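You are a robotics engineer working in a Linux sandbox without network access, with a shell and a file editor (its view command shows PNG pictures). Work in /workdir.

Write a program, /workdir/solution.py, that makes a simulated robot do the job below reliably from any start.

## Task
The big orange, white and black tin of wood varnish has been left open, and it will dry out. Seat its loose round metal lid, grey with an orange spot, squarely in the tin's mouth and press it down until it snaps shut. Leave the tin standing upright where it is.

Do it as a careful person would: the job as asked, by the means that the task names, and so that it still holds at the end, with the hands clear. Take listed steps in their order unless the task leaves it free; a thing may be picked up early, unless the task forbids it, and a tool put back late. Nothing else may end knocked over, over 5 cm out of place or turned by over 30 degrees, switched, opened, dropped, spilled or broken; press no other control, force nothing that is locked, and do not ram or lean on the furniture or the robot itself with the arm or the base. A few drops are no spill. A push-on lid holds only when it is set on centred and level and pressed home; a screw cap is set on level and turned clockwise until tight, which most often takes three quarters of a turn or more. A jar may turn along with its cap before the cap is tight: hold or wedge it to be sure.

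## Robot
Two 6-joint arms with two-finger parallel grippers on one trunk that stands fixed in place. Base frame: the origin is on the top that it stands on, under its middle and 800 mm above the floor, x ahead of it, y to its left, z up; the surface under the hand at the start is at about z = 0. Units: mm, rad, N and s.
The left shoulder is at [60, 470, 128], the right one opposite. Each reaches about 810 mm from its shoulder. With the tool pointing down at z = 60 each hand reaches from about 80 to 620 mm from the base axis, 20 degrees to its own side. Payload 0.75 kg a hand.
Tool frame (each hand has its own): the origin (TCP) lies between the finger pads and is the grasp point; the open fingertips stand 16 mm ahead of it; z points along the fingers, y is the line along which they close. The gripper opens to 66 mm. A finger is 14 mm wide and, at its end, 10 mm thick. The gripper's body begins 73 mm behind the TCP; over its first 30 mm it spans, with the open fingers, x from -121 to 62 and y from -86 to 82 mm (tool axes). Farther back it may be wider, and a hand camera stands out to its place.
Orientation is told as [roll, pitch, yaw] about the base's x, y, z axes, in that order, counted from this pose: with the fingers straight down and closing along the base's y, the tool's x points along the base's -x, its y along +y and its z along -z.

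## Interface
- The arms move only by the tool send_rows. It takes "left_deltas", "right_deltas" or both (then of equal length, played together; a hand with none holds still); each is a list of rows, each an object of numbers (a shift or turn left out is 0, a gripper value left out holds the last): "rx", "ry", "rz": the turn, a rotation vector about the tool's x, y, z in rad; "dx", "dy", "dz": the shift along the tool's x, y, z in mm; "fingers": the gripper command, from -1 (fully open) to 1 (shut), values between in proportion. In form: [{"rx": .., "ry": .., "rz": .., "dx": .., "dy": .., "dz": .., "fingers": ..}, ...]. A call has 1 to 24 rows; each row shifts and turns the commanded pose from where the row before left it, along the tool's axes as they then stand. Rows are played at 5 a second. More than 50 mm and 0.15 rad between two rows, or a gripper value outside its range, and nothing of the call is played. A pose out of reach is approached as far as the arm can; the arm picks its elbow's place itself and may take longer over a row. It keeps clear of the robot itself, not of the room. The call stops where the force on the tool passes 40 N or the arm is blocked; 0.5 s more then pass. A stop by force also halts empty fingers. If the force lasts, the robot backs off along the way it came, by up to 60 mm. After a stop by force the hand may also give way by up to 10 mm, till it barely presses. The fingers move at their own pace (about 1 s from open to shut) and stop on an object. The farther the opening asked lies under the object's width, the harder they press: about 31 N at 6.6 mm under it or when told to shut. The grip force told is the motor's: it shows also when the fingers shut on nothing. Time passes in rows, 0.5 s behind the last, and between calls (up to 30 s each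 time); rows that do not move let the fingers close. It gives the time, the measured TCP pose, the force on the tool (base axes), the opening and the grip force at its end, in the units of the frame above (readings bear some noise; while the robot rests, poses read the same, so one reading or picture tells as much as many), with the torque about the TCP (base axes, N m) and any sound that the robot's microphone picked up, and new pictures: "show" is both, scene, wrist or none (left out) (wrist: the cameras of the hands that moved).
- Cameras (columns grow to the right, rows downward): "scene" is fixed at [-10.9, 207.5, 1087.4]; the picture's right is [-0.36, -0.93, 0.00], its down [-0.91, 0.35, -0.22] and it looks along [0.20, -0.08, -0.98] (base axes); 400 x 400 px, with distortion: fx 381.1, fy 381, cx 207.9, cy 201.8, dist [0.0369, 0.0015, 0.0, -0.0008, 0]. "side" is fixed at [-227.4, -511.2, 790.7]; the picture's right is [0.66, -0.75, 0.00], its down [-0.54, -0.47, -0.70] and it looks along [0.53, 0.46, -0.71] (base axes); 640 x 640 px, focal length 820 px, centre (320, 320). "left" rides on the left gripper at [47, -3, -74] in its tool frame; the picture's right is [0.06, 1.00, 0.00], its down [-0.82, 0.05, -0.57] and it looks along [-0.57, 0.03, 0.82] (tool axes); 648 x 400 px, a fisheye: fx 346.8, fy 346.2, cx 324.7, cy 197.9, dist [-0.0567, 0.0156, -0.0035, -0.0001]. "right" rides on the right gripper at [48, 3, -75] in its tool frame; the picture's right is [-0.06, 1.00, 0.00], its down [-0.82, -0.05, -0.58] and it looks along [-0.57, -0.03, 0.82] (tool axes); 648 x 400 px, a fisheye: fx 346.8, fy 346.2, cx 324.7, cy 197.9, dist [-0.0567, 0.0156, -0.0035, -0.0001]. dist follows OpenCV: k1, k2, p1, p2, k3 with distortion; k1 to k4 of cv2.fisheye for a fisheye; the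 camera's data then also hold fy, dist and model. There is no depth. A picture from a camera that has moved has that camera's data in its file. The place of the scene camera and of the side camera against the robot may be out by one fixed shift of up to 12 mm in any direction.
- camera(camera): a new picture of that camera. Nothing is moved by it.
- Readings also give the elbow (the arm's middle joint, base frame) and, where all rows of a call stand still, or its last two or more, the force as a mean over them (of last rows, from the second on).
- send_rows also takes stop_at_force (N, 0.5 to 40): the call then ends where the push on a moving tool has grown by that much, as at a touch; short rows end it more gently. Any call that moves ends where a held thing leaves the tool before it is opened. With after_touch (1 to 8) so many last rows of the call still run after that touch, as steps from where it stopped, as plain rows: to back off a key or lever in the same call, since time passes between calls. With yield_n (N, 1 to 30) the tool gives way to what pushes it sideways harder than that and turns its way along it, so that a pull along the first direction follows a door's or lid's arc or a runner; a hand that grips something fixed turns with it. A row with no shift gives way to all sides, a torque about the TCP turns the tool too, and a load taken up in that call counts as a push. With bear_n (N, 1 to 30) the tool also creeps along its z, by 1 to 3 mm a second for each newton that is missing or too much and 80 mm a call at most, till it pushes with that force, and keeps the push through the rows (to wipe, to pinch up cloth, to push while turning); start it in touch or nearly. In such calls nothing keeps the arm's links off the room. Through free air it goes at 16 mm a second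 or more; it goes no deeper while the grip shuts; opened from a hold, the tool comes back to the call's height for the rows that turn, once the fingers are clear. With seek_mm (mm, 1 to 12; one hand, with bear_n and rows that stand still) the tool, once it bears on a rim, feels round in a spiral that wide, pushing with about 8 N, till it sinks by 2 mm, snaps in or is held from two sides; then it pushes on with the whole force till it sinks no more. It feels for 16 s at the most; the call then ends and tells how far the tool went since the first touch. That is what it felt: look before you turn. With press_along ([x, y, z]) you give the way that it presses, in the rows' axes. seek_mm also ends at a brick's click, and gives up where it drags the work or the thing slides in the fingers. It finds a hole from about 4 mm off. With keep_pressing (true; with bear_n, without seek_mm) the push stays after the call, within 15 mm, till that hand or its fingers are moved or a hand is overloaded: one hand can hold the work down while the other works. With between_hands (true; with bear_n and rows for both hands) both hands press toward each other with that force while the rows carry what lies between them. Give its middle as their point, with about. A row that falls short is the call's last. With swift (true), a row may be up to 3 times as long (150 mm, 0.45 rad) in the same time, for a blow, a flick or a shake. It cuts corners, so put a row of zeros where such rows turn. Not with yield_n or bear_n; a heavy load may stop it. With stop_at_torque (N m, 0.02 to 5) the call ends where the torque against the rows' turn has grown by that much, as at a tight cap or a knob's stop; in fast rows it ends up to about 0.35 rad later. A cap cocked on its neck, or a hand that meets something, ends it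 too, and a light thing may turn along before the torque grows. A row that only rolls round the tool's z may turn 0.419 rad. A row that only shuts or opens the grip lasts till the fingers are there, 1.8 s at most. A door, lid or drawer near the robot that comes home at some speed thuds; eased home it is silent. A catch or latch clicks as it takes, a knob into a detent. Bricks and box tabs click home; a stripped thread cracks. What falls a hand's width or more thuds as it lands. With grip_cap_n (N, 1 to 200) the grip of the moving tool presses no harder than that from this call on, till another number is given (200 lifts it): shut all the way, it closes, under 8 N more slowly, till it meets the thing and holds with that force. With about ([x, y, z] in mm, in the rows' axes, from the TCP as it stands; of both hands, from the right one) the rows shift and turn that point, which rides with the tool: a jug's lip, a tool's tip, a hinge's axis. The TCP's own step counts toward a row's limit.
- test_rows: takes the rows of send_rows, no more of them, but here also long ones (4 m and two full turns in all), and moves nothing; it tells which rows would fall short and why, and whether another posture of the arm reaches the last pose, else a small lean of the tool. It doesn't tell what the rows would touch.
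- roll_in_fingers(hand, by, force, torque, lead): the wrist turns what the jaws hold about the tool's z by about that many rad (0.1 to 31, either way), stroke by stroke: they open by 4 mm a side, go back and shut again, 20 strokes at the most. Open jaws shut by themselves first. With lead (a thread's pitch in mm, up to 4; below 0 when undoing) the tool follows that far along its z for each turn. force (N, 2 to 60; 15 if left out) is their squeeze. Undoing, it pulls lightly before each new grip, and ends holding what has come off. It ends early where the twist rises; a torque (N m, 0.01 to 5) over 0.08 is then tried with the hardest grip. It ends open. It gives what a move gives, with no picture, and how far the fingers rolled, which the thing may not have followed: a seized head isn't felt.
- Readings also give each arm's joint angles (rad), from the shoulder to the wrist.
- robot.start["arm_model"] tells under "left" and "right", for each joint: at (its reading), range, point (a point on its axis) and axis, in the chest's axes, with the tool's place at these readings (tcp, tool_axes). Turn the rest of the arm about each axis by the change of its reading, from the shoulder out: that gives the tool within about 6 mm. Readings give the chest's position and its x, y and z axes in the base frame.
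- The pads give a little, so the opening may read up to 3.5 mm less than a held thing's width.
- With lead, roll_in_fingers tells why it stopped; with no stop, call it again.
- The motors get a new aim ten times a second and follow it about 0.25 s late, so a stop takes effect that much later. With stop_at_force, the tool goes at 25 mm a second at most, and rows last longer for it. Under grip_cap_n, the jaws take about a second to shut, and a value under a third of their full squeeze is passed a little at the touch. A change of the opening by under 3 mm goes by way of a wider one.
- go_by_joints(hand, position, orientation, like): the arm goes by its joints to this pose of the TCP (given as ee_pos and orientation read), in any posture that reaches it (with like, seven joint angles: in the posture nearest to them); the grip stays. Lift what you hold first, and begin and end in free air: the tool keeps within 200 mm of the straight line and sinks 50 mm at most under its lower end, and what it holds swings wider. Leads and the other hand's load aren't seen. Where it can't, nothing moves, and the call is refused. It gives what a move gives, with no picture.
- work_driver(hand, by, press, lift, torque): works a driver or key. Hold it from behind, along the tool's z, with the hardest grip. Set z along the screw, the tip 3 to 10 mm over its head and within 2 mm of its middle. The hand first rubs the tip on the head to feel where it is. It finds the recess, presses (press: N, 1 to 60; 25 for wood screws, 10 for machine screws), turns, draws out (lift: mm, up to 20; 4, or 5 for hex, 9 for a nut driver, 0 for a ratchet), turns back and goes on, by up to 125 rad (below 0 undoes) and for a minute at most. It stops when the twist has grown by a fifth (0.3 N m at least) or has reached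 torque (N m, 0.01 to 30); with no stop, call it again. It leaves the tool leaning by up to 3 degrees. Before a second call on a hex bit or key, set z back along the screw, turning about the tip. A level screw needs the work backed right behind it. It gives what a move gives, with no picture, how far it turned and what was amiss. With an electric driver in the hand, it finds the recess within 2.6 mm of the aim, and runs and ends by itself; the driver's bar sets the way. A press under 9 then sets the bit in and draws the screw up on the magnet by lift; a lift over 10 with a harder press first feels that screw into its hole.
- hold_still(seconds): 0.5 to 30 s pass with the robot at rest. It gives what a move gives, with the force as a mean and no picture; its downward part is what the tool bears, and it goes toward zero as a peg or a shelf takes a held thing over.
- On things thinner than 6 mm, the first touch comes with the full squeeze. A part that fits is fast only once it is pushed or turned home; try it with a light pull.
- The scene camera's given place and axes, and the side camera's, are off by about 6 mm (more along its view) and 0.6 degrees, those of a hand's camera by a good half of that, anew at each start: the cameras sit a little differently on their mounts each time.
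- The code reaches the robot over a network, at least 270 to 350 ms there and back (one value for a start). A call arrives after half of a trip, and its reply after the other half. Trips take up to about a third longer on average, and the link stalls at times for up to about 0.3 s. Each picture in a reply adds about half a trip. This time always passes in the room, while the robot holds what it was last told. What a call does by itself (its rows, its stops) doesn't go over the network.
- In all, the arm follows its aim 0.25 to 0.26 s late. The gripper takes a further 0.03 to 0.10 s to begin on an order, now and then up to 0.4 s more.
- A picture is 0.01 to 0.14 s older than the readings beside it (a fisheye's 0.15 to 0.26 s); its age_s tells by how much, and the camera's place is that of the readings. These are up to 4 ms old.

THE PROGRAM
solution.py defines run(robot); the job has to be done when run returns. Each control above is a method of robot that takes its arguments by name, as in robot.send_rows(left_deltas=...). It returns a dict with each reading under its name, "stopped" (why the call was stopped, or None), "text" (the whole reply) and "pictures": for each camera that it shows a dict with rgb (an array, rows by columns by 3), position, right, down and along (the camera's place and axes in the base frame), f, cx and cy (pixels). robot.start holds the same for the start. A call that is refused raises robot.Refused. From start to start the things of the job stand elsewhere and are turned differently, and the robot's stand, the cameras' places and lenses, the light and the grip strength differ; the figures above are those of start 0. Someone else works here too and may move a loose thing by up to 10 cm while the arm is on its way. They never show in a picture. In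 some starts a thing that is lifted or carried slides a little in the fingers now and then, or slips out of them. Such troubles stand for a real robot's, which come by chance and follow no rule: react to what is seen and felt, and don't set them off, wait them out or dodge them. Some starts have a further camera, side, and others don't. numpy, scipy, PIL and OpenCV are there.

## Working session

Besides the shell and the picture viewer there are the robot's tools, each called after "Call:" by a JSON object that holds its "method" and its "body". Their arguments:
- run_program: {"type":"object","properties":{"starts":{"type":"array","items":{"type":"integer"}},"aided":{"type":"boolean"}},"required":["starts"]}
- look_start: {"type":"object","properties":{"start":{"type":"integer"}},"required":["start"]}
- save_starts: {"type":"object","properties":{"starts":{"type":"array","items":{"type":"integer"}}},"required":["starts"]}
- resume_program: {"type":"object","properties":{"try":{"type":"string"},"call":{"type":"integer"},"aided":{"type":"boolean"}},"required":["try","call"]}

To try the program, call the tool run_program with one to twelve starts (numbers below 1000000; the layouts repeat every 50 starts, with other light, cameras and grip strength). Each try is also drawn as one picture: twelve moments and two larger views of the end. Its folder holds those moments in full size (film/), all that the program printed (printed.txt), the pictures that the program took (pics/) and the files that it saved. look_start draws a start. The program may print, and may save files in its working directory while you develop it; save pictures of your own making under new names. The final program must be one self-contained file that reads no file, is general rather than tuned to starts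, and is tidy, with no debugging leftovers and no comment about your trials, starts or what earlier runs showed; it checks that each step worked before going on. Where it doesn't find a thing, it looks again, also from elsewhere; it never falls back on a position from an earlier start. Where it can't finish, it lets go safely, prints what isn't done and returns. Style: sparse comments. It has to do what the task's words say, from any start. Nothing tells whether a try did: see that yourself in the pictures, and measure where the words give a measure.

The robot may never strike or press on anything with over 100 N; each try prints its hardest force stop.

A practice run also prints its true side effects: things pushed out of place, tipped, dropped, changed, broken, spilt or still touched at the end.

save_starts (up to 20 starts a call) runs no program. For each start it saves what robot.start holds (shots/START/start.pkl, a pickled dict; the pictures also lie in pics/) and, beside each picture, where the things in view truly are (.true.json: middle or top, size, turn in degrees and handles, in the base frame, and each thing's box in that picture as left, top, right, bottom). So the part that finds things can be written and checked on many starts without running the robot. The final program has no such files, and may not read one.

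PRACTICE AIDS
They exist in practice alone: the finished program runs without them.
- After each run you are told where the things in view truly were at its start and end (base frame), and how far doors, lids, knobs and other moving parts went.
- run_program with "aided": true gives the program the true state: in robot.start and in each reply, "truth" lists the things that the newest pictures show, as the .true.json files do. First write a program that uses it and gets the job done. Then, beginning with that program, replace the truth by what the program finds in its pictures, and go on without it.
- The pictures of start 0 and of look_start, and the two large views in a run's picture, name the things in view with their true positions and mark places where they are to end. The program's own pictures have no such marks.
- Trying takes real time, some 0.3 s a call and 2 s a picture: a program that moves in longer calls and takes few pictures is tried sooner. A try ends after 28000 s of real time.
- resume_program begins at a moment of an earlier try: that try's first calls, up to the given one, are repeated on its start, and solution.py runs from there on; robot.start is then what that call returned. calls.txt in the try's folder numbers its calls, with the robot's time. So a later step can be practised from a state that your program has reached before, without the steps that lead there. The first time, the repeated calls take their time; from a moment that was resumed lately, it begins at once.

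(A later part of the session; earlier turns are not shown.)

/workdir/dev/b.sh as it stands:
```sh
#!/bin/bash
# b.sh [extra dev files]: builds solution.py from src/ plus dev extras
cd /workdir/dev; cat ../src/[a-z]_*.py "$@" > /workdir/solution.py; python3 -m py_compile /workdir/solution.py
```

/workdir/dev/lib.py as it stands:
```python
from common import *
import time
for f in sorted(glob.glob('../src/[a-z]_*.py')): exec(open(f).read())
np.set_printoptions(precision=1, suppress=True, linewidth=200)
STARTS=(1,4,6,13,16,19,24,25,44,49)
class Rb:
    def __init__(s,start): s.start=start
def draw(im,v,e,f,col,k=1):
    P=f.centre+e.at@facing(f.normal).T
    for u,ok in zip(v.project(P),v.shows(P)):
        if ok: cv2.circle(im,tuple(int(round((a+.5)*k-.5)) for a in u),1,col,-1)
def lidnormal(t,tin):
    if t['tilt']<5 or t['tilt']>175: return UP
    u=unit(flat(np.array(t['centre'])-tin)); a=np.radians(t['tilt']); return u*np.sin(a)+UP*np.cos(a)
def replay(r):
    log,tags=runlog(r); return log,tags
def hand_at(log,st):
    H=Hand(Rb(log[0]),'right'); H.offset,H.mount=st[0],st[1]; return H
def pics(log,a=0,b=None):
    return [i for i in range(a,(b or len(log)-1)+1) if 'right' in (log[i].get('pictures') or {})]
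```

```bash
cd /workdir; cat src/f_job.py
```

```text
def tin_room(points, top):
    """How far the nearest of some points is from the tin."""
    points = points.reshape(-1, 3) - top
    return np.maximum(np.hypot(points[:, 0], points[:, 1]) - TIN_R, points[:, 2]).min()


def held_at(point, place, R):
    """The pose that has a point of the tool at a place."""
    return place - R @ point, R


class Lever:
    """Poses for raising a flat lid about its foot, the edge that rests against the tin."""

    WIDTH = 48.0
    OUTER, BETWEEN, INNER = WIDTH / 2 + TIP_T, 0.0, -WIDTH / 2
    SPAN = 2 * LID_R

    def __init__(self, tin, toward, side):
        self.toward, self.side = toward, side
        self.foot = flat(tin) - toward * (TIN_R + 0.5)

    def pose(self, rise, lean, reach=SPAN, part=OUTER, push=0.0):
        R = frame(tipped(self.toward, lean), self.side * np.cross(UP, self.toward))
        place = self.foot + self.toward * push + reach * tipped(-self.toward, 90 + rise)
        return held_at(TIP + [0, self.side * part, 0], place, R)

    def arc(self, rises):
        """The outer corner of one finger pushes all the way, so that the lid stays clamped."""
        knots = [0, 2, 15, 30, 45, 60]
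        columns = [-4, -4, -4, -4, 5, 25], [104, 104, 104, 104, 103, 102], [7, 9, 14, 18, 19, 19]
        poses = []
        for rise in rises:
            lean, reach, push = (np.interp(rise, knots, column) for column in columns)
            poses.append(self.pose(rise, lean, reach, push=push))
        return poses

    def outline(self):
        return [self.pose(0, -4, self.SPAN + 15), self.pose(45, 5, push=19), self.pose(82, 48, push=15),
                self.pose(48, 44, self.SPAN - 22, self.INNER, 15)]

    def corner(self, pose, part=OUTER):
        return pose[0] + pose[1] @ (TIP + [0, self.side * part, 0]) - self.foot


class Job:
    BITE = 22.0  # how far the fingers reach in over the lid's edge
    PINCH = 24.0

    def __init__(self, robot):
        self.robot = robot
        self.arm, self.idle = Hand(robot, "right"), Hand(robot, "left")
        self.dice = np.random.default_rng(0)
        self.setbacks = self.drags = self.presses = self.returns = 0
        self.tin = self.home = self.hint = self.missed = self.taken_at = None
        self.tables, self.tried = [], []
        self.scene_shift, self.astray = np.zeros(3), np.zeros(3)
        self.squared = self.pressed = self.shut = False
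        self.nudged = 0  # how far the hand may have moved the tin since the last look
        self.spot_side = 1

    def room(self, points):
        return min((table.room(points) for table in self.tables), default=np.inf)

    def cost(self, poses, width):
        cost = self.arm.strain(poses, width)
        if np.isfinite(cost):
            points = self.arm.points(poses, width).reshape(-1, 3)
            cost += max(0, 20 - self.room(points[points[:, 2] < 20])) / 4
            cost += max(0, 10 - self.room(points[points[:, 2] < 60])) / 8
        return cost + 0.1 * np.linalg.norm(self.arm.ik(*poses[0]) - self.arm.aim)

    def best(self, plans, purpose):
        """The cheapest of some (cost, plan) pairs; after setbacks the choice varies."""
        plans = [(cost + 0.15 * self.setbacks * self.dice.random(), plan) for cost, plan in plans if np.isfinite(cost)]
        if not plans:
            raise Setback(f"no way to {purpose}")
        return min(plans, key=lambda pair: pair[0])[1]

    def scene(self):
        return View(self.robot.camera(camera="scene")["pictures"]["scene"], self.scene_shift)

    def look(self, target, sights, across=None):
        """Looks at a place along one of some (direction, distance) lines, the first being the best."""
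        plans = []
        for rank, (direction, distance) in enumerate(sights):
            for roll in np.radians(np.arange(0, 360, 20)):
                pose = self.arm.aimed(target, direction, distance, roll)
                askew = 0 if across is None else abs(heading(roll) @ across) / 50
                plans.append((self.cost([pose], MAX_OPEN) + askew + 0.7 * rank, pose))
        if not any(np.isfinite(cost) for cost, _ in plans):
            return None
        self.arm.travel(*self.best(plans, "look"), width=MAX_OPEN, wait=2, show="wrist")
        return self.arm.view()

    def look_down(self, place, other=None):
        """Looks from above at a place, or at two."""
        other = place if other is None else other
        sights = [(-UP, 300), (-UP, 250), (tipped(unit(flat(place - self.arm.shoulder)), 20), 280)]
        view = self.look(flat(place + other) / 2 + UP * 60, sights, flat(other - place))
        if not view:
            raise Setback("no way to look from above")
        return view

    def look_from(self, azimuth, aside=0, slants=(35, 25)):
        sights = [(tipped(-heading(azimuth), slant), distance) for slant in slants for distance in (280, 230)]
        return self.look(flat(self.tin) + heading(azimuth) * aside + UP * 70, sights)

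    def note_tin(self, centre):
        """A move that the robot can't have caused gives the tin a new home."""
        centre = flat(centre) + UP * TIN_H
        if self.home is not None and apart(centre, self.tin) > 10 + self.nudged:
            self.home = self.home + centre - self.tin
        self.tin, self.nudged = centre, 0

    def scan(self):
        """With the hand out of the way, finds the tin, a hint of the lid and the bare table."""
        self.arm.travel(*self.arm.rest())
        view, middle = self.scene(), np.array([250, -100, TIN_H])
        tin = find_tin(view, middle, 400, 1, 0.01, False)[0] or find_tin(view, middle, 400, 1, 0.01)[0]
        places = [np.array([x, y, TIN_H]) for x in (170, 380) for y in (-250, -70, 110)]
        while not tin and places:
            place = places.pop(0)
            tin = find_tin(self.look_down(place), place, 160, 36, 0.1)[0]
        if not tin:
            raise Setback("the tin is nowhere to be seen")
        self.note_tin(tin.centre)
        lid = find_lying(view, self.tin, 320, 1, 0.01)
        self.hint = lid.centre if lid else None
        self.tables[:1] = [Table(view, self.tin, lid)]

    def prepare(self):
        """Clears the other hand away, and calibrates the working arm on the tin."""
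        arm = self.arm
        self.idle.travel(*self.idle.rest())
        self.scan()
        covered = bool(find_tin(self.look_down(self.tin), self.tin, 66, 36, 0.1)[1])
        replies = [arm.reply]
        for azimuth in np.radians([75, 15, -45, 135, 45, 105]) * np.sign(arm.shoulder[1]):
            if len(replies) < 4 and self.look_from(azimuth):
                replies.append(arm.reply)
        arm.find_mount(replies)
        tin = self.tin
        for lift, lean in ((36, 0.1), (12, 0.04), (12, 0.03)):
            tin, spread = arm.find_offsets(replies, tin, covered, lift, lean)
        if spread > 4 + self.setbacks:
            raise Setback("the looks at the tin don't agree")
        self.scene_shift = self.scene_shift + tin - self.tin
        self.hint = None if self.hint is None else self.hint + tin - self.tin
        self.tables[0].view.eye = self.tables[0].view.eye + tin - self.tin
        self.tin, self.home = tin, tin - self.astray

    def change_hands(self, reach):
        """Hands the work over if the tin is beyond a reach, and nearer to the other arm."""
        if apart(self.tin, self.arm.shoulder) < max(reach, apart(self.tin, self.idle.shoulder) + 10):
            return False
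        self.arm, self.idle = self.idle, self.arm
        self.astray, self.home = self.tin - self.home, None
        return True

    def survey(self):
        """A fresh look at the tin and the lid. Returns the lid."""
        lid = self.find_from_above()
        if not lid:
            self.scan()
            lid = self.find_from_above() or self.look_around()
        if not lid:
            raise Setback("the lid is nowhere to be seen")
        self.hint = lid.centre
        return lid

    def find_from_above(self):
        view = self.look_down(self.tin, self.hint)
        tin, lid = find_tin(view, self.tin, 110, 12, 0.04)
        if not tin:
            return None
        self.note_tin(tin.centre)
        if not lid:
            lid = find_lying(view, tin.centre, 300, 12, 0.02)
            if lid:
                self.tables.append(Table(view, tin.centre, lid, 15))
        return lid and lid._replace(centre=flat(lid.centre) + UP * (FACE_Z + TIN_H * is_on_tin(lid)))

    def find_from_side(self, azimuth):
        view = self.look_from(azimuth, 45, (35, 25, 15, 5))
        if not view:
            return None
        tin = find_tin(view, self.tin, 25, 12, 0.04, False)[0]
        top = tin.centre if tin and abs(tin.centre[2] - TIN_H) < 8 else self.tin
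        lid = find_leaning(view, top, LID_FACE) or find_lying(view, top, 300, 12, 0.02)
        lid = lid or find_leaning(view, top, LID_BACK)
        return lid and lid._replace(centre=lid.centre + self.tin - top)

    def look_around(self):
        for azimuth in np.radians([-20, 50, -85, 115, -150]):
            lid = self.find_from_side(azimuth)
            if lid and is_leaning(lid):
                return self.find_from_side(bearing(lid.normal)) or lid
            if lid:
                self.hint = lid.centre
                return self.find_from_above()
        return None

    def look_close(self, lid, pose, width):
        """Finds the lid from the posture that will touch it. Seen twice in one place from afar, it may do without."""
        self.arm.travel(*pose, width=width, wait=2, show="wrist")
        found = find_again(self.arm.view(), lid)
        if not found and (self.missed is None or apart(self.missed, lid.centre) > 4):
            self.missed = lid.centre
            raise Setback("the close look doesn't show the lid")
        self.missed = None
        return found or lid

    def levers(self, azimuth):
        for side in (1, -1):
            lever = Lever(self.tin, -heading(azimuth), side)
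            yield self.cost(lever.outline(), Lever.WIDTH), lever

    def round_tin(self, lid, azimuth):
        """The way for a flat lid's middle to a place next to the tin."""
        start, away = bearing(lid.centre - self.tin), apart(lid.centre, self.tin)
        swing = wrapped(azimuth - start)
        steps = np.linspace(0, 1, int((abs(swing) * 130 + abs(away - 110)) / 8) + 2)
        bulge = min(1, abs(swing)) * max(0, 130 - away)
        return [flat(self.tin) + heading(start + swing * s) * (away + (110 - away) * s + bulge * np.sin(np.pi * s))
                for s in steps], swing

    def take_flat(self, lid):
        """Raises the lid where it lies if that is a good place for it, or else draws it to one."""
        start, away = bearing(lid.centre - self.tin), apart(lid.centre, self.tin)
        plans = []
        for azimuth in start + np.radians(np.arange(-170, 180, 10)):
            way, swing = self.round_tin(lid, azimuth)
            cost, lever = min(self.levers(azimuth), key=lambda pair: pair[0])
            cost += sum(np.clip(2.5 - 6 * apart(lever.toward, other), 0, 2) for other in self.tried)
            ready = abs(swing) < 0.01 and away < 122
            if not ready:
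                room = self.room(np.array(way[1:])) - LID_R
                cost += 1 + abs(swing) + np.clip(8 - room, 0, 30) / 6
            plans.append((cost, (ready, lever, way)))
        ready, lever, way = self.best(plans, "raise the lid")
        if ready:
            self.raise_flat(lid, lever)
        else:
            self.drag(lid, [place + UP * LID_T for place in way])

    def drag(self, lid, way):
        """Presses the shut fingers on the lid and draws it along a way."""
        arm, plans = self.arm, []
        outs = [unit(flat(place - self.tin)) for place in way]
        for lean in (0, 12, 24):
            for roll in np.radians(np.arange(0, 360, 30)):
                turns = [frame(tipped(-out, lean), turn(UP * roll) @ out) for out in outs]
                poses = [held_at(TIP, place, R) for place, R in zip(way, turns)]
                poses = [(p + UP * (LID_T - low), R) for (p, R), low in zip(poses, arm.points(poses, 0)[..., 2].min(1))]
                if tin_room(arm.points(poses, 0), self.tin) > 12:
                    plans.append((self.cost(poses[::4] + poses[-1:], 0) + lean / 40, poses))
        poses = self.best(plans, "draw the lid along")
        fix = self.land(lid, *poses[0], 3)
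        self.drags += 1
        fix = fix - UP * arm.stride() * min(1 + 0.6 * self.drags, 2.5)
        arm.follow([(p + fix, R) for p, R in poses], touching=True)
        arm.shift(UP * 30, step=10)
        self.hint = way[-1]

    def land(self, lid, p, R, force):
        """Presses the shut fingers on the lid with some force. Returns how far that is from the planned place."""
        fix = self.look_close(lid, (p - R[:, 2] * 120, R), 0).centre - lid.centre
        self.arm.move(p + fix + UP * 9, step=12)
        self.nudged = 35
        self.arm.bear_down(self.arm.touch_down(25) + force)
        return self.arm.goal()[0] - p

    def raise_flat(self, lid, lever):
        """Swings the lid up against the tin, lets it sink back onto the other finger and grips it."""
        arm = self.arm
        landing = apart(lid.centre, self.tin) - TIN_R + LID_R + 8
        p, R = lever.pose(0, -4, landing)
        fix = self.look_close(lid, (p + UP * 85 + lever.toward * 30, R), Lever.WIDTH).centre - lid.centre
        lever.foot = lever.foot + fix
        arm.move(p + fix + UP * 40, R, step=20)
        arm.move(p + fix + UP * 9, R, step=12)
        arm.touch_down(20)
        arm.relax()
        lever.foot[2] += lever.corner(arm.pose())[2]
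        self.tried.append(lever.toward)
        self.nudged = 35
        arm.move(*lever.arc([0])[0], step=4, touching=True)
        arm.follow(lever.arc(np.interp(np.arange(1, 13), [0, 4, 8, 12], [0, 2, 15, 30])), touching=True)
        corner = lever.corner(arm.pose())
        slid = corner @ lever.toward + np.sqrt(Lever.SPAN ** 2 - corner[2] ** 2) + 1.5
        arm.follow(lever.arc(np.linspace(32.5, 60, 12)), touching=True)
        lever.foot = lever.foot + lever.toward * slid
        reach = min(np.linalg.norm(lever.corner(arm.pose())), Lever.SPAN) - 2.5
        arm.follow([lever.pose(60 + 22 * s, 25 + 21 * s, reach) for s in np.arange(1, 9) / 8])
        for _ in range(2):
            arm.move(*lever.pose(65, 48, Lever.SPAN + 1, Lever.BETWEEN), step=4, wait=1)
        arm.move(*lever.pose(48, 44, Lever.SPAN - self.BITE, Lever.INNER), step=5)
        arm.move(*lever.pose(48, 42, Lever.SPAN - self.BITE, Lever.BETWEEN), step=5, width=0, wait=4, touching=True)
        self.lift(UP * 40 - lever.toward * 30, lever.side if lid.edges is LID_FACE else -lever.side,
                  TIP + [0, 0, LID_R - self.BITE])

    def pinch(self, lid, top, side, flip, entry, pitch, splay):
        """Poses to look at a leaning lid, to start, to meet its edge and to grip it; and its middle in the hand."""
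        level = unit(np.cross(UP, lid.normal))
        edge, back = (side * level * np.cos(a) + np.cross(lid.normal, level) * np.sin(a)
                      for a in np.radians([entry, pitch]))
        z = -back * np.cos(np.radians(splay)) - lid.normal * np.sin(np.radians(splay))
        R = frame(z, flip * np.cross(lid.normal, back))
        p = lid.centre + edge * LID_R + lid.normal * 3 - R @ TIP
        grip = p + z * self.BITE
        ease = np.clip(3 - tin_room(grip + hand_points(self.PINCH) @ R.T, top), 0, 12) * 1.3
        reach = self.BITE * back - LID_R * edge
        poses = [(p - z * 30 + lid.normal * 75, R), (p - z * 20, R), (p, R), (grip + lid.normal * ease, R)]
        return poses, TIP + [reach @ R[:, 0], 0, -reach @ back], ease

    def take_leaning(self, lid):
        """Pinches a leaning lid by its side, where the tin curves away behind it."""
        arm, plans = self.arm, []
        for plan in itertools.product((1, -1), (1, -1), (20, 30, 40), (40, 50, 60, 70), (0, 10, 20)):
            poses, _, ease = self.pinch(lid, self.tin, *plan)
            entry, pitch, splay = plan[2:]
            room = tin_room(arm.points(poses[2:3], self.PINCH), self.tin)
            if room > 2 and pitch - entry <= 40 and arm.points(poses, self.PINCH)[..., 2].min() > 30:
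                cost = max(0, 7 - room) / 3 + ease / 6 + splay / 20 + (pitch - entry) / 40
                plans.append((cost + self.cost(poses, self.PINCH), plan))
        plan = self.best(plans, "pinch the lid")
        found = self.look_close(lid, self.pinch(lid, self.tin, *plan)[0][0], self.PINCH)
        (_, start, edge, grip), middle, _ = self.pinch(found, self.tin + found.centre - lid.centre, *plan)
        arm.move(start[0] - start[1][:, 2] * 10, start[1], step=15)
        arm.move(*start, step=5)
        self.nudged = 35
        arm.follow(arm.line(*edge, step=6) + arm.line(*grip, step=5, start=edge), touching=True)
        arm.grip(0)
        side = np.sign(grip[1][:, 1] @ lid.normal)
        self.lift(UP * 25 + flat(lid.normal) * 30, side if lid.edges is LID_FACE else -side, middle)

    def lift(self, by, spot_side, middle):
        self.taken_at = self.arm.goal()
        self.arm.shift(by, step=8, wait=1)
        if not self.arm.holds():
            raise Setback("the fingers didn't get the lid")
        self.spot_side = spot_side
        self.arm.load = middle + ring(LID_R, 0, ANY).at[:, [0, 2, 1]]

    def lay_pose(self, top, out, pitch):
        """Holds the lid just over the rim, as near the middle as the lower finger allows."""
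        z = tipped(-out, 90 - pitch)
        R = frame(z, self.spot_side * np.cross(UP, z))
        middle = self.arm.load.mean(0)
        jut, edge = unit(flat(R @ (TIP - middle))), (self.arm.load - middle) @ R.T
        fingers = np.vstack([hand_points(width) for width in (4, 20, 36)]) @ R.T
        for offset in range(10, 46):
            over_rim = np.linalg.norm(edge + jut * offset, axis=1) > MOUTH_R - 3
            p = top + jut * offset + UP * (LID_T / 2 + 2.5 - edge[over_rim, 2].min()) - R @ middle
            if tin_room(p + fingers, top) > 10:
                break
        return p, R

    def lay(self):
        """Lays the held lid on the tin, spot up and jutting out toward the hand."""
        arm, plans = self.arm, []
        for azimuth in np.radians(np.arange(0, 360, 15)):
            for pitch in (13, 17, 21):
                p, R = self.lay_pose(self.tin, heading(azimuth), pitch)
                hover = arm.fk(arm.nearest(p + heading(azimuth) * 60 + UP * 110 + R[:, 0] * 17, R, 0.05))
                cost = self.cost([hover, (p, R)], 54) + pitch / 8
                if np.isfinite(cost):
                    cost += self.awkward(p + R @ arm.load.mean(0) - self.tin) / 2
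                    plans.append((cost, (hover, heading(azimuth), pitch)))
        hover, out, pitch = self.best(plans, "lay the lid on")
        arm.travel(*hover, wait=2, show="wrist")
        p, R = arm.pose()
        tin = find_tin(arm.view().without(p + arm.load @ R.T, 6), self.tin, 120, 12, 0.04, False)[0]
        if not tin:
            self.scan()
        if not tin or not arm.holds():
            raise Setback("the tin isn't where it was" if arm.holds() else "the lid has slipped out")
        self.note_tin(tin.centre)
        p, R = self.lay_pose(tin.centre, out, pitch)
        arm.move(p + UP * 30, R, step=15)
        self.nudged, self.squared, self.hint = 35, False, None
        for _ in range(3):
            arm.move(p + UP * 12, step=6)
            arm.move(p, step=4, wait=1, touching=True)
            height = arm.pose()[0][2]
            arm.grip(20)
            if arm.pose()[0][2] < height + 2.5:
                return self.let_go(out)
            arm.grip(0)  # the lower finger met the rim
            arm.shift(UP * 12, step=6, touching=True)
            p = p + out * 7
        raise Setback("the rim is in the fingers' way")

    def let_go(self, out):
        self.arm.load = self.arm.load[:0]
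        for width in (36, 52):
            self.arm.grip(width)
        self.arm.shift(out * 40, step=8)

    def stroke(self, penalty, start, end, width):
        return penalty + self.cost([(start[0] + UP * 45, start[1]), start, end], width), (start, end)

    def push(self, lid, start, end, width):
        """Pushes from one pose to another, at the height of the rim."""
        arm, (p, R), end = self.arm, start, end[0]
        fix = self.look_close(lid, held_at(TIP, lid.centre + UP * 110, R), width).centre - lid.centre
        arm.move(p + fix + UP * 45, R, step=20)
        arm.move(p + fix, step=10)
        self.nudged, self.hint = apart(p, end), None
        ahead = unit(end - p)
        arm.move(end + fix, step=3, wait=1, touching=True)
        arm.shift(ahead * np.clip(arm.lag() @ ahead, 0, 8), step=3, wait=1, touching=True)
        arm.shift(-ahead * 18, step=4)

    def squarings(self, jut):
        """Strokes in which the open fingers push a jutting lid until both meet the tin."""
        meet, clear = np.sqrt(TIN_R ** 2 - (MAX_OPEN / 2) ** 2), np.hypot(*jut[:2]) + 14
        for swerve, (flip, lead) in itertools.product((0, -0.3, 0.3, -0.6, 0.6), ((1, -2.0), (-1, 12.0))):
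            out = heading(bearing(jut) + swerve)
            p, R = held_at([lead, 0, TIP_Z], self.tin + out * meet - UP * 11, frame(-UP, flip * out))
            start, end = p + (out - UP / 6) * clear, p - (out - UP / 6) * 4  # rising, so as not to press the lid yet
            yield self.stroke(4 * abs(swerve) + 0.7 * (flip < 0), (start, R), (end, R), MAX_OPEN)

    def awkward(self, jut):
        return min(6, *(cost for cost, _ in self.squarings(jut)))

    def centre(self, lid):
        """Squares the lid with the rim, or first draws it over to a side where that can be done."""
        jut = flat(lid.centre - self.tin)
        self.squared = self.awkward(jut) < 6
        if self.squared:
            return self.push(lid, *self.best(self.squarings(jut), "centre the lid"), MAX_OPEN)
        way = min((heading(angle) * 14 for angle in np.arange(12) * np.pi / 6), key=self.awkward) - jut
        self.land(lid, *self.upright(self.tin - way / 2 + UP * FACE_Z), 3)
        self.arm.shift(way - UP, step=5, touching=True)
        self.arm.shift(UP * 35, step=6)

    def upright(self, place):
        poses = [held_at(TIP, place, frame(-UP, heading(roll))) for roll in np.arange(12) * np.pi / 6]
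        return self.best([(self.cost([pose], 0), pose) for pose in poses], "press on the lid")

    def press(self, lid):
        """Presses the lid home. With no snap heard, wipes over it: the next look shows if it is still loose."""
        arm = self.arm
        self.land(lid, *self.upright(lid.centre), min(18 + 4 * self.presses, 28))
        arm.follow([], wait=3)
        self.presses += 1
        if "snap" not in arm.heard:
            start = arm.pose()[0]
            while apart(arm.pose()[0], start) < 10:
                if apart(arm.goal()[0], start) > 30:
                    raise Setback("the fingers are stuck on the lid")
                arm.shift(heading(0) * 6, step=2, touching=True)
        self.pressed = True
        arm.shift(UP * 35, step=6)

    def put_back(self, lid):
        """The shut fingers slide the tin back to where it stood."""
        way, plans = self.home - self.tin, []
        for swerve, roll, lean in itertools.product((0, -0.35, 0.35, -0.7, 0.7), np.arange(4) * np.pi / 2, (0, 12)):
            ahead = heading(bearing(way) + swerve)
            R = frame(tipped(-ahead, lean), turn(UP * roll) @ ahead)
            p, R = held_at(TIP, self.tin - ahead * (TIN_R + 6 + lean / 4) - UP * 14, R)
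            plans.append(self.stroke(5 * abs(swerve) + lean / 12, (p - ahead * 17, R), (p + ahead * (way @ ahead), R), 0))
        self.returns += 1
        self.push(lid, *self.best(plans, "slide the tin back"), 0)

    def step(self):
        """Does the next thing that the job needs. Returns True when nothing is left to do."""
        if self.home is None:
            self.prepare()
        if self.carries():
            self.lay()
            return False
        lid = self.survey()
        offset = apart(lid.centre, self.tin)
        self.shut = self.pressed = self.pressed and is_on_tin(lid) and offset < 5
        if self.change_hands(480 if is_on_tin(lid) else 600):
            return False
        if not is_on_tin(lid):
            self.take_leaning(lid) if is_leaning(lid) else self.take_flat(lid)
        elif not self.shut and offset > (2.5 if self.squared else 1.5):
            self.centre(lid)
        elif not self.shut:
            self.press(lid)
        elif apart(self.tin, self.home) > 8 and self.returns < 3:
            self.put_back(lid)
        else:
            return True
        return False

    def carries(self):
        if not self.arm.holds():
            self.arm.load = self.arm.load[:0]
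        return len(self.arm.load) > 0

    def back_off(self):
        if self.arm.lacking(self.arm.goal()) > 5:
            self.arm.shift(-self.arm.goal()[1][:, 2] * 35 + UP * 8, step=8, touching=True)

    def withdraw(self):
        """Puts the lid back if it is still in the fingers, and takes the hand away."""
        if self.carries():
            p, R = self.taken_at
            self.arm.travel(p, R)
            self.arm.grip(20)
            self.let_go(-R[:, 2])
        self.arm.travel(*self.arm.rest())

    def attempt(self, action):
        try:
            return action()
        except Setback as setback:
            print(f"Setback: {setback}")
            self.setbacks += 1
            if action != self.back_off:
                self.attempt(self.back_off)
            return False

    def do(self):
        done = False
        for _ in range(30):
            done = self.attempt(self.step)
            if done or self.setbacks > 7:
                break
        self.attempt(self.withdraw)
        if done:
            print("The lid is shut, and the tin stands where it stood.")
        elif self.shut:
            print("The lid is shut. Not done: the tin may stand a little off its place.")
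        else:
            print("Not done: the lid is not shut on the tin.")


def run(robot):
    Job(robot).do()
```

```bash
cd /workdir; cat src/c_see.py src/d_find.py src/e_hand.py
```

```text
WARM, DARK, EITHER, ANY = range(4)  # an edge's inner side is more orange, darker, one of these, or just differs
Edges = namedtuple("Edges", "at along across kind")
Found = namedtuple("Found", "centre normal score edges")


def ring(radius, height, kind, angles=np.arange(48) * np.pi / 24, rise=0.0):
    out = np.stack([np.cos(angles), np.sin(angles), 0 * angles], 1)
    across = out * np.cos(rise) + UP * np.sin(rise)
    return Edges(out * radius + UP * height, np.cross(UP, out), across, np.full(len(out), kind))


def joined(parts):
    return Edges(*(np.concatenate(field) for field in zip(*parts)))


def tin_edges(eye, covered=False):
    """The edges that the tin shows to an eye, both counted from the middle of its mouth."""
    toward, away = bearing(eye), np.hypot(eye[0], eye[1])
    half = np.arccos(min(1, TIN_R / away))
    parts = [ring(MOUTH_R, 0, EITHER, np.arange(24) * np.pi / 12) if covered else ring(MOUTH_R, 0, WARM),
             ring(RIM_R, 0, ANY, toward + np.linspace(half, 2 * np.pi - half, 72 if covered else 32))]
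    if away - TIN_R > 0.2 * eye[2]:
        near = toward + np.linspace(-half, half, 24) * 0.85
        parts += [ring(BODY_R, BAND_Z, WARM, near, np.pi / 2), ring(FOOT_R, 1 - TIN_H, ANY, near[::2], -np.pi / 4)]
        for height in np.linspace(-12, 12 - TIN_H, 8):
            sides = ring(BODY_R, height, ANY, toward + np.array([-half, half]))
            parts.append(sides._replace(along=np.array([UP, UP])))
    return joined(parts)


def finger_edges(width):
    parts, s = [], np.linspace(0.2, 0.8, 8)[:, None]
    for side in (-1, 1):
        corners = np.array([[10.0, 4.2, 11.8], [8.7, 0, TIP_Z], [-1.6, 0, TIP_Z], [-2.9, 0, 5.0]])
        corners = (corners + [0, width / 2, 0]) * [1, side, 1]
        outward = np.array([[0, 1.0, 1], [0, -1, 0], [0, -1, 0]]) * [1, side, 1]
        for a, b, out in zip(corners, corners[1:], outward):
            parts.append(Edges(a + (b - a) * s, unit(b - a) + 0 * s, unit(out) + 0 * s, np.full(len(s), DARK)))
    return joined(parts)


SPOT = ring(SPOT_R, 0, WARM)
LID_FACE = joined([ring(EDGE_R, 0, ANY), SPOT])
LID_BACK = ring(EDGE_R - 0.4, -2, DARK)
TIN_TOP = joined([ring(MOUTH_R, 0, WARM), ring(RIM_R, 0, ANY)])


def sample(image, uv):
    spots = uv.reshape(-1, 2).astype(np.float32)
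    spots = np.pad(spots, ((0, -len(spots) % 1024), (0, 0))).reshape(-1, 1024, 2)
    values = cv2.remap(image, spots, None, cv2.INTER_LINEAR, borderMode=cv2.BORDER_REPLICATE)
    return values.ravel()[:uv.size // 2].reshape(uv.shape[:-1])


class View:
    """A picture with its camera, and the parts of it that nothing covers."""

    def __init__(self, picture, shift=0.0, spin=np.eye(3)):
        self.eye = spin @ picture["position"] + shift
        self.axes = spin @ np.array([picture["right"], picture["down"], picture["along"]]).T
        self.focal = np.array([picture["f"], picture.get("fy", picture["f"])])
        self.middle = np.array([picture["cx"], picture["cy"]])
        self.dist = np.array(picture.get("dist", [0] * 5), float)
        self.fisheye = picture.get("model") == "fisheye"
        rgb = cv2.GaussianBlur(picture["rgb"].astype(np.float32), (0, 0), 0.7)
        self.light = np.log(rgb.mean(2) + 15) / 0.25
        self.warm = (rgb[..., 0] - rgb[..., 2]) / 30
        self.open = np.pad(np.ones_like(self.warm)[2:-2, 2:-2], 2)

    def project(self, points):
        x, y, z = np.moveaxis((points - self.eye) @ self.axes, -1, 0)
        k = self.dist
        if self.fisheye:
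            r = np.hypot(x, y) + 1e-9
            t = np.minimum(np.arctan2(r, z), 1.4)
            gain = t * np.polyval([k[3], k[2], k[1], k[0], 1], t * t) / r
            u, v = x * gain, y * gain
        else:
            x, y = x / z, y / z
            r = x * x + y * y
            gain = np.polyval([k[4], k[1], k[0], 1], r)
            u = x * gain + 2 * k[2] * x * y + k[3] * (r + 2 * x * x)
            v = y * gain + 2 * k[3] * x * y + k[2] * (r + 2 * y * y)
        return np.stack([u, v], -1) * self.focal + self.middle

    def shows(self, points):
        return sample(self.open, self.project(points)) > 0.5

    def without(self, points, margin=2):
        view = copy.copy(self)
        view.open = self.open.copy()
        hull = cv2.convexHull(self.project(points).round().astype(np.int32))
        cv2.fillConvexPoly(view.open, hull, 0)
        cv2.polylines(view.open, [hull], True, 0, 2 * margin)
        return view

    def contrast(self, kind, inner, outer):
        warm = sample(self.warm, inner) - sample(self.warm, outer)
        light = sample(self.light, outer) - sample(self.light, inner)
        return np.choose(kind, [warm, light, np.maximum(warm, light / 2), np.abs(light)])

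    def scores(self, edges, centres, axes, reach):
        """How well the edges show, from 0 to 1, at each of many poses."""
        at = centres[:, None] + edges.at @ np.swapaxes(axes, -1, -2)
        reach = max(reach, 1.3 * np.linalg.norm(centres.mean(0) - self.eye) / self.focal[0])
        across = reach * edges.across @ np.swapaxes(axes, -1, -2)
        inner, outer = self.project(at - across), self.project(at + across)
        seen = sample(self.open, (inner + outer) / 2) > 0.5
        votes = np.clip(self.contrast(edges.kind, inner, outer), -1, 1)
        votes = np.where(edges.kind == ANY, 1.5 * votes - 0.5, votes)
        return (votes * seen).sum(1) / np.maximum(seen.sum(1) + 4, 0.5 * len(edges.at))

    def search(self, edges, centres, normals=UP[None], reach=3.0):
        scores = self.scores(edges, centres, np.array([facing(n) for n in normals]), reach)
        best = scores.argmax()
        return Found(centres[best % len(centres)], normals[best % len(normals)], scores[best], edges)

    def rate(self, edges, found, reach=2.0):
        return self.search(edges, found.centre[None], found.normal[None], reach).score

    def fit(self, edges, guess, lean=0.02, lift=20.0, reaches=(4, 3, 2, 1.5, 1.5)):
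        """Refines a place and a normal; lean and lift tell how far off the normal and the height may be."""
        base, x = facing(guess.normal), np.r_[guess.centre, 0, 0]
        units = np.array([1, 1, 1, 0.01, 0.01])
        prior = 1 / np.array([20, 20, lift, lean, lean])

        def pixels(x, offset=0.0):
            return self.project(x[:3] + (edges.at + offset) @ (base @ turn([x[3], x[4], 0])).T)

        for reach in reaches:
            uv = pixels(x)
            along = pixels(x, edges.along) - uv
            normal = along[:, ::-1] * [1, -1] / np.linalg.norm(along, axis=1, keepdims=True)
            normal *= np.sign(((pixels(x, edges.across) - uv) * normal).sum(1))[:, None]
            width = max(1.5, reach * self.focal[0] / np.linalg.norm(x[:3] - self.eye))
            steps = np.arange(-width, width, 0.25)
            line = uv[:, None] + normal[:, None] * steps[:, None]
            strength = self.contrast(edges.kind[:, None], line - normal[:, None], line + normal[:, None])
            best = (strength * np.exp(-0.5 * (steps / width) ** 2)).argmax(1)
            target = line[np.arange(len(uv)), best]
            trust = np.clip(strength[np.arange(len(uv)), best] * 2 - 0.3, 0, 1) * (sample(self.open, target) > 0.5)
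            trust *= np.where(edges.kind == WARM, 4, 1)
            slopes = np.stack([((pixels(x + d) - uv) * normal).sum(1) for d in np.diag(units)], 1) / units
            step = np.zeros(5)
            for _ in range(6):
                miss = steps[best] - slopes @ step
                weighted = slopes.T * trust / (1 + (miss / max(0.5, width / 4)) ** 2)
                step = np.linalg.solve(weighted @ slopes + np.diag(prior ** 2),
                                       weighted @ steps[best] - prior ** 2 * (x - np.r_[guess.centre, 0, 0]))
            x = x + step
        found = Found(x[:3], (base @ turn([x[3], x[4], 0]))[:, 2], 0.0, edges)
        return found._replace(score=self.rate(edges, found))


def grid(middle, half, step, heights=(0,)):
    side = np.arange(-(half // step), half // step + 1) * step
    points = np.stack(np.meshgrid(side, side, heights), -1).reshape(-1, 3)
    return middle + points[np.hypot(points[:, 0], points[:, 1]) <= half]


def outline(found, radius):
    return found.centre + ring(radius, 0, ANY).at @ facing(found.normal).T


def tin_hull(top):
    return np.vstack([top + ring(RIM_R, height, ANY).at for height in (0, -TIN_H / 2, -TIN_H)])


def levels(lift):
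    return np.arange(-(lift // 12), lift // 12 + 1) * 12


def locate(view, edges, near, reach, lift):
    """The best place for a level thing within reach of a point, and within lift of its height."""
    places = grid(near, reach, 5, levels(lift))
    uv = view.project(places)
    inside = (np.abs(uv - view.middle) < view.middle + 20).all(1)
    places = places[inside & (np.hypot(places[:, 0], places[:, 1]) > POST_R + 20)]
    if not len(places):
        return Found(near, UP, 0.0, edges)
    rough = view.search(edges, places, reach=4)
    return view.search(edges, grid(rough.centre, 6, 2, np.array([-1, -0.5, 0, 0.5, 1]) * min(lift, 8)), reach=2)


def has_spot(view, lid):
    spot, face = (sample(view.warm, view.project(outline(lid, radius))) for radius in (9, 30))
    return view.rate(SPOT, lid) > 0.55 and np.percentile(spot, 30) > np.percentile(face, 75) + 0.5


def is_lid(view, lid, expected=False):
    if lid.edges is LID_FACE:
        return lid.score > 0.5 and has_spot(view, lid)
    inside = np.vstack([outline(lid, radius) for radius in (12, 25, 38)])
    inside = inside[view.shows(inside)]
    if len(inside) < 80 or has_spot(view, lid):
        return False
    even = np.ptp(np.percentile(sample(view.light, view.project(inside)), (5, 95))) < 1.4
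    return lid.score > (0.45 if expected else 0.55 if even else 0.7)  # the tin's shadow swallows part of its edge


def find_level(view, edges, near, reach, lift, lean, expected=False):
    """A level lid with a given side up."""
    lid = view.fit(edges, locate(view, edges, near, reach, lift), lean, lift / 4)
    if not is_lid(view, lid, expected):
        return None
    if edges is LID_FACE and is_on_tin(lid):  # there its edge is easily taken for the tin's
        return view.fit(SPOT, lid._replace(normal=UP), lean, lift / 4)._replace(edges=edges)
    return lid


def find_tin(view, near, reach, lift, lean, covered=True):
    """The middle of the tin's mouth, and the lid if it lies on the tin."""
    lid = find_level(view, LID_FACE, near + UP * FACE_Z, reach + TIN_R, lift, lean) if covered else None
    if lid:
        view = view.without(outline(lid, EDGE_R + 0.5), 1)
        under = lid.centre - UP * FACE_Z
        tins = [locate(view, tin_edges(view.eye - under, True), under, TIN_R + 8, 0)._replace(normal=lid.normal)]
        lift, lean = 3.0, lean / 2
    else:  # the varnish below the mouth has much the same outline, so each height gets its chance
        edges = TIN_TOP if unit(view.eye - near)[2] > 0.6 else tin_edges(view.eye - near)
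        tins = [view.fit(edges, locate(view, edges, near + UP * level, reach, min(lift, 6)), lean, min(lift / 2, 6))
                for level in levels(lift)]
    tins = [view.fit(tin_edges(view.eye - tin.centre, bool(lid)), tin, lean, lift / 4) for tin in tins]
    tin = max(tins, key=lambda found: found.score)
    return (tin if tin.score > (0.4 if lid else 0.5) else None), lid


def find_leaning(view, top, edges):
    around, tilt = (a.ravel() for a in np.meshgrid(np.radians(np.arange(0, 360, 3)), np.radians(np.arange(48, 91, 3))))
    out = np.stack([np.cos(around), np.sin(around), 0 * around], 1)
    normals = out * np.sin(tilt)[:, None] + UP * np.cos(tilt)[:, None]
    slopes = UP * np.sin(tilt)[:, None] - out * np.cos(tilt)[:, None]
    centres = top - UP * TIN_H + out * (TIN_R + 2 * LID_R * np.cos(tilt))[:, None] + slopes * LID_R + normals * FACE_Z
    sight = view.eye - centres
    shown = (sight * normals).sum(1) > 0.3 * np.linalg.norm(sight, axis=1)
    shown &= (sight * out).sum(1) > 0
    if not shown.any():
        return None
    return refit_leaning(view, view.search(edges, centres[shown], normals[shown]))


def refit_leaning(view, lid, expected=False):
    near = view.search(lid.edges, grid(lid.centre, 8, 2, (-4, -2, 0, 2, 4)), lid.normal[None], 2)
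    lid = view.fit(lid.edges, near, 0.05, 2.0)
    return lid if is_lid(view, lid, expected) else None


def find_again(view, lid):
    if is_leaning(lid):
        return refit_leaning(view, lid, True)
    return find_level(view, lid.edges, lid.centre, 20, 8, 0.02, True)


def find_lying(view, top, reach, lift, lean):
    """The lid flat on the table, either way up."""
    beside, near = view.without(tin_hull(top), 1), flat(top) + UP * FACE_Z
    return (find_level(beside, LID_FACE, near, reach, lift, lean)
            or find_level(beside, LID_BACK, near, reach, lift, lean))


def is_leaning(lid):
    return lid.normal[2] < 0.8


def is_on_tin(lid):
    return lid.centre[2] > 0.8 * TIN_H


class Table:
    """Tells bare table from the things on it, by a picture from above."""

    def __init__(self, view, top, lid, margin=1):
        for known in [tin_hull(top), flat(top) + ring(95, 0, ANY).at] + ([outline(lid, LID_R)] if lid else []):
            view = view.without(known, 3)
        tint = view.warm * 30 / np.exp(view.light / 4)
        around = view.project(grid(flat(top), 220, 10))
        around = around[sample(view.open, around) > 0.5]
        light = sample(view.light, around)
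        usual = np.percentile(light, 60)
        odd = (tint > np.median(sample(tint, around)[light >= usual]) + 0.13) | (view.light < usual - 3.6)
        odd = odd * cv2.erode(view.open, np.ones((margin, margin)))
        odd = cv2.morphologyEx(odd.astype(np.uint8), cv2.MORPH_OPEN, np.ones((2, 2), np.uint8))
        self.view, self.gap = view, cv2.distanceTransform(1 - odd, cv2.DIST_L2, 3)

    def room(self, points):
        """How far the nearest of some points is from anything else on the table, or from its near edge."""
        if not len(points):
            return np.inf
        below = points * [1, 1, 0]
        scale = np.linalg.norm(below - self.view.eye, axis=1) / self.view.focal[0]
        return min((sample(self.gap, self.view.project(below)) * scale).min(), below[:, 0].min() + 50)


class Hand(Arm):
    """An arm with its camera, which picks its own poses and ways around the tin."""

    CAMERA = np.array([48.0, 3.0, -75.0])
    SIGHT = frame([-np.sin(0.28), 0, np.cos(0.28)], [1, 0, 0])

    def __init__(self, robot, side):
        super().__init__(robot, side)
        self.mount = np.zeros(3)
        self.load = np.zeros((0, 3))

    def points(self, poses, width):
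        shape = np.vstack([hand_points(width), self.load])
        return np.array([p + shape @ R.T for p, R in poses])

    def strain(self, poses, width, least=0.03):
        """How near some poses come to the joints' ends and to the robot itself; infinite if too near."""
        joints = np.array([self.ik(p, R) for p, R in poses])
        margin = min(map(self.margin, joints))
        if margin < least or np.abs(np.diff(joints, axis=0)).max(initial=0) > 2:
            return np.inf
        x, y, z = self.points(poses, width).reshape(-1, 3).T
        post = np.hypot(x + POST_SLANT * np.maximum(z - 100, 0), y) - np.interp(z, (65, 110), (POST_R, 22))
        gap = min(post.min(), np.hypot(x - self.shoulder[0], y - self.shoulder[1]).min() - 80)
        return np.inf if gap < 15 else 5 * max(0, 0.4 - margin) + max(0, 50 - gap) / 25

    def lacking(self, pose):
        return max(0, SAFE_Z - self.points([pose], MAX_OPEN)[..., 2].min())

    def raised(self, p, R):
        return p + UP * self.lacking((p, R)), R

    def sweep(self, p, R):
        """The way to a pose by the joints, over the top of the things on the table."""
        goal, way = self.nearest(p, R), []
        for s in np.linspace(0, 1, int(np.linalg.norm(goal - self.aim) / 0.11) + 2)[1:]:
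            q = self.aim + (goal - self.aim) * s
            for _ in range(3):
                q[:3] += (self.ik(*self.raised(*self.fk(q))) - q)[:3] * 0.7
            way.append(self.fk(q))
        return way

    def travel(self, p, R, width=None, **options):
        if self.lacking(self.goal()) > 5:
            self.move(*self.raised(*self.goal()), step=20)
        above = self.raised(p, R)
        if not np.isfinite(self.strain(self.sweep(*above), self.width, -0.1)):
            self.follow(self.sweep(*self.rest()))
        self.follow(self.sweep(*above) + self.line(p, R, 12, above), width, **options)

    def rest(self):
        return self.shoulder + [250, -20 * np.sign(self.shoulder[1]), 180], frame(-UP, [-1, 0, 0])

    def aimed(self, target, direction, distance, roll):
        R = frame(direction, heading(roll)) @ self.SIGHT.T
        return target - direction * distance - R @ self.CAMERA, R

    def holds(self):
        return self.width == 0 and 1.2 < self.read("opening") < 9

    def view(self, reply=None):
        reply = reply or self.reply
        (p0, R0), (p, R) = self.told(reply), self.pose(reply)
        view = View(reply["pictures"][self.side], p - R @ R0.T @ p0 + R @ self.mount, R @ R0.T)
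        half = reply[f"{self.side}_opening"] / 2
        finger = [(x, half + y, TIP_Z - d)
                  for d in (0, 45) for x in (-2 - 0.17 * d, 9 + 0.33 * d) for y in (0, 2 + 0.55 * d)]
        for part in (np.array(finger), block((-20, 18), (half, half + 70), (-60, -42))):
            for side in (-1, 1):
                view = view.without(p + part * [1, side, 1] @ R.T, 4)
        return view

    def find_mount(self, replies):
        """Where the camera truly sits, from where it sees the fingertips."""
        shifts = []
        for reply in replies:
            p, R = self.told(reply)
            view = View(reply["pictures"][self.side], -R.T @ p, R.T)
            edges = finger_edges(reply[f"{self.side}_opening"])
            rough = view.search(edges, grid(np.zeros(3), 11, 1, np.arange(-10.5, 11, 1.5)), reach=0.8)
            tips = view.fit(edges, rough, 1e-4, reaches=(1.2, 0.8, 0.6, 0.6))
            if tips.score > 0.75:
                shifts.append(-tips.centre)
        if shifts:
            self.mount = np.median(shifts, 0)

    def find_offsets(self, replies, near, covered, lift, lean):
        """Fits the joints' offsets to several looks at the tin. Returns the tin's place, and their spread in mm."""
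        marks = []
        for reply in replies:
            view, (p, R) = self.view(reply), self.pose(reply)
            for k, found in enumerate(find_tin(view, near, 30 + lift, lift, lean, covered)):
                if found and found.score > 0.5:
                    ray = unit(found.centre - view.eye)
                    marks.append((k, self.joints(reply) - self.offset, (found.centre - p) @ R, found.normal @ R, ray))
        if len(marks) < 2:
            raise Setback("the hand's camera doesn't find the tin")

        def misses(x):
            out = []
            for k, q, centre, normal, ray in marks:
                p, R = self.fk(q + x[:6])
                miss = p + R @ centre - np.r_[x[6 + 2 * k:8 + 2 * k], TIN_H + k * FACE_Z]
                out += [(miss - ray * (miss @ ray) / 2) / 2, (R @ normal)[:2] / (0.06 if ray[2] < -0.92 else 0.02)]
            return np.concatenate(out)

        def errors(x):
            out, likely = misses(x), [0.02, 0.02, 0.02, 0.06, 0.04, 0.06]
            return np.r_[out / (1 + out ** 2 / 2) ** 0.25, x[:6] / likely, (x[6:8] - x[8:]) / 100]

        x = least_squares(errors, np.r_[self.offset, near[:2], near[:2]], x_scale="jac").x
        self.aim = self.aim + x[:6] - self.offset
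        self.offset = x[:6]
        spread = np.sort(2 * np.linalg.norm(misses(x).reshape(-1, 5)[:, :3], axis=1))
        return np.r_[x[6:8], TIN_H], spread[-1 - len(marks) // 4]
```

```bash
cd /workdir; cat dev/spy.py dev/ed.py dev/cs.py dev/tr.py
```

```text
import pickle, time, traceback
np.set_printoptions(precision=1, suppress=True, linewidth=200)
class Spy:
    def __init__(s,r): s.r=r; s.start=r.start; s.Refused=r.Refused; s.log=[r.start]; s.tags=[]; s.lines=[]
    def __getattr__(s,n):
        def f(*a,**k):
            rep=getattr(s.r,n)(*a,**k); s.log.append(rep)
            if rep.get('stopped'): print('STOP',len(s.log)-1,rep['stopped'][:100]); s.lines.append('STOP %d %s'%(len(s.log)-1,rep['stopped'][:100]))
            if rep.get('heard'): s.lines.append('HEARD %d %s'%(len(s.log)-1,rep['heard']))
            return rep
        return f
    def thing(s,name):
        for rep in s.log[::-1]:
            for t in (rep.get('truth') or []):
                if t['name']==name: return t
def _wrap(name):
    f=getattr(Job,name)
    def g(self,*a,**k):
        b=self.robot; n0=len(b.log); r=None
        st=(self.arm.offset.copy(),self.arm.mount.copy(),self.tin,self.scene_shift.copy())
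        try:
            r=f(self,*a,**k); return r
        finally:
            b.tags.append((name,n0,len(b.log)-1,st)); m=''
            T,L=b.thing('wood varnish tin'),b.thing('lid')
            if name=='prepare': m='off %s'%np.degrees(self.arm.offset)
            if name=='survey' and r:
                m='%s %s t%.0f home %s'%('F' if r.edges is LID_FACE else 'B',r.centre-flat(self.tin),np.degrees(np.arccos(r.normal[2])),(self.tin-self.home)[:2])
                if T and L: m+=' | %s t%d'%(np.array(L['centre'])-flat(T['centre']),L['tilt'])
            if name=='look_close' and r: m='fix %s %.2f'%(r.centre-a[0].centre,r.score)
            if name in('raise_flat','take_leaning'): m='open %.1f'%self.arm.read('opening')
            b.lines.append('%s %d %s'%(name,len(b.log)-1,m))
    setattr(Job,name,g)
for _n in ('prepare','survey','look_close','drag','raise_flat','take_leaning','lay','centre','press','put_back'): _wrap(_n)
_run=run
def run(robot):
    b=Spy(robot)
    try: _run(b)
    except Exception: traceback.print_exc(limit=-4); print(traceback.format_exc(limit=-4))
    open('stages.txt','w').write('\n'.join(b.lines)+'\n'); print(' '.join(t[0][:4] for t in b.tags if t[0] not in('survey','look_close','prepare')))
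    pickle.dump((b.log,b.tags),open('log.pkl','wb'))
def sub(p,a,b,n=1):
    p='/workdir/src/'+p; s=open(p).read(); assert s.count(a)==n,(p,a,s.count(a)); open(p,'w').write(s.replace(a,b))
def between(p,a,b,new):
    p='/workdir/src/'+p; s=open(p).read(); i=s.index(a); j=s.index(b,i) if b else len(s); open(p,'w').write(s[:i]+new+s[j:])
from lib import *
import sys
for r in sorted(sum([glob.glob('../runs/%s*'%a) for a in sys.argv[1:]],[])):
    r=r.split('/')[-1]
    try: log,tags=runlog(r)
    except Exception: continue
    for t in tags:
        if t[0]!='centre' or t[2]-t[1]<3: continue
        mv=lambda s: np.ptp([log[i][s+'_ee_pos'] for i in range(t[1],t[2]+1) if s+'_ee_pos' in log[i]],axis=0).sum()
        S=max(('left','right'),key=mv); H=Hand(Rb(log[0]),S); H.offset=t[3][0]
        i=[k for k in range(t[1],t[2]+1) if S in (log[k].get('pictures') or {})][-1]+3
        L0,T0=(np.array(truth(log,n,t[1])['centre']) for n in('lid','wood varnish tin')); u=unit(flat(T0-L0))
        L1,T1=(np.array(truth(log,n,t[2]+3)['centre']) for n in('lid','wood varnish tin'))
        L2,T2=(np.array(truth(log,n)['centre']) for n in('lid','wood varnish tin'))
        (p0,R0),(p,R)=H.pose(log[i-1]),H.pose(log[i]); snap=[k-i for k in range(t[1],t[2]+1) if log[k].get('heard')]
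        print(r[:3],r[9:],S[0],'SNAP' if snap else '    ','x.u %+.1f'%(R[:,0]@u),'z %.1f dz %+.1f'%((p+R@TIP)[2],(p+R@TIP-p0-R0@TIP)[2]),'off0 %2.0f'%apart(L0,T0),'after %.1f end %.1f'%(apart(L1,T1),apart(L2,T2)),'tin %2.0f'%apart(T0,T1),'Fz %+.0f'%(log[i][S+'_ft_force'][2]))
from lib import *
import sys
# tr.py run stage [nth]: trace of a stage
r,stage=sys.argv[1:3]; log,tags=runlog(r)
for t in [t for t in tags if t[0]==stage][int(sys.argv[3]) if len(sys.argv)>3 else 0:][:1]:
    mv=lambda s: sum(np.abs(np.subtract(log[i][s+'_ee_pos'],log[t[1]-1].get(s+'_ee_pos',log[0][s+'_ee_pos']))).sum() for i in range(t[1],t[2]+1) if s+'_ee_pos' in log[i])
    S=max(('left','right'),key=mv)
    H=Hand(Rb(log[0]),S); H.offset,H.mount=t[3][0],t[3][1]; T0=np.array(truth(log,'wood varnish tin',t[1])['centre']); L0=np.array(truth(log,'lid',t[1])['centre'])
    T1=np.array(truth(log,'wood varnish tin',t[2]+1)['centre'])
    u=unit(flat(T0-L0)) if apart(T0,L0)>2.5 else unit(T1-T0) if apart(T0,T1)>3 else np.array([1.,0,0]); v=np.cross(UP,u); M=np.array([u,v,UP]); O=flat(T0)
    print(S,'u',u,'tin',T0,'mine',t[3][2])
    for i in range(t[1],t[2]+1):
        rep=log[i]
        if 'right_ee_pos' not in rep: continue
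        p,R=H.pose(rep); th={x['name']:x for x in rep.get('truth') or []}; L=th.get('lid'); T=th.get('wood varnish tin')
        print(i,'%.1f'%rep['time_s'],'tip',M@(p+R@TIP-flat(t[3][2])),'z',(M@R[:,2]*57.3)[:2],'x',(M@R[:,0])[:2],'op %.1f f %.0f'%(rep[S+'_opening'],rep[S+'_finger_force']),'F',M@rep[S+'_ft_force'],'| L',*((M@(L['centre']-O),L['tilt']) if L else ()),'T',*((M@(T['centre']-O),T.get('tilt')) if T else ()))
```

```bash
cd /workdir; dev/b.sh spy.py
```

```text
(no output)
```

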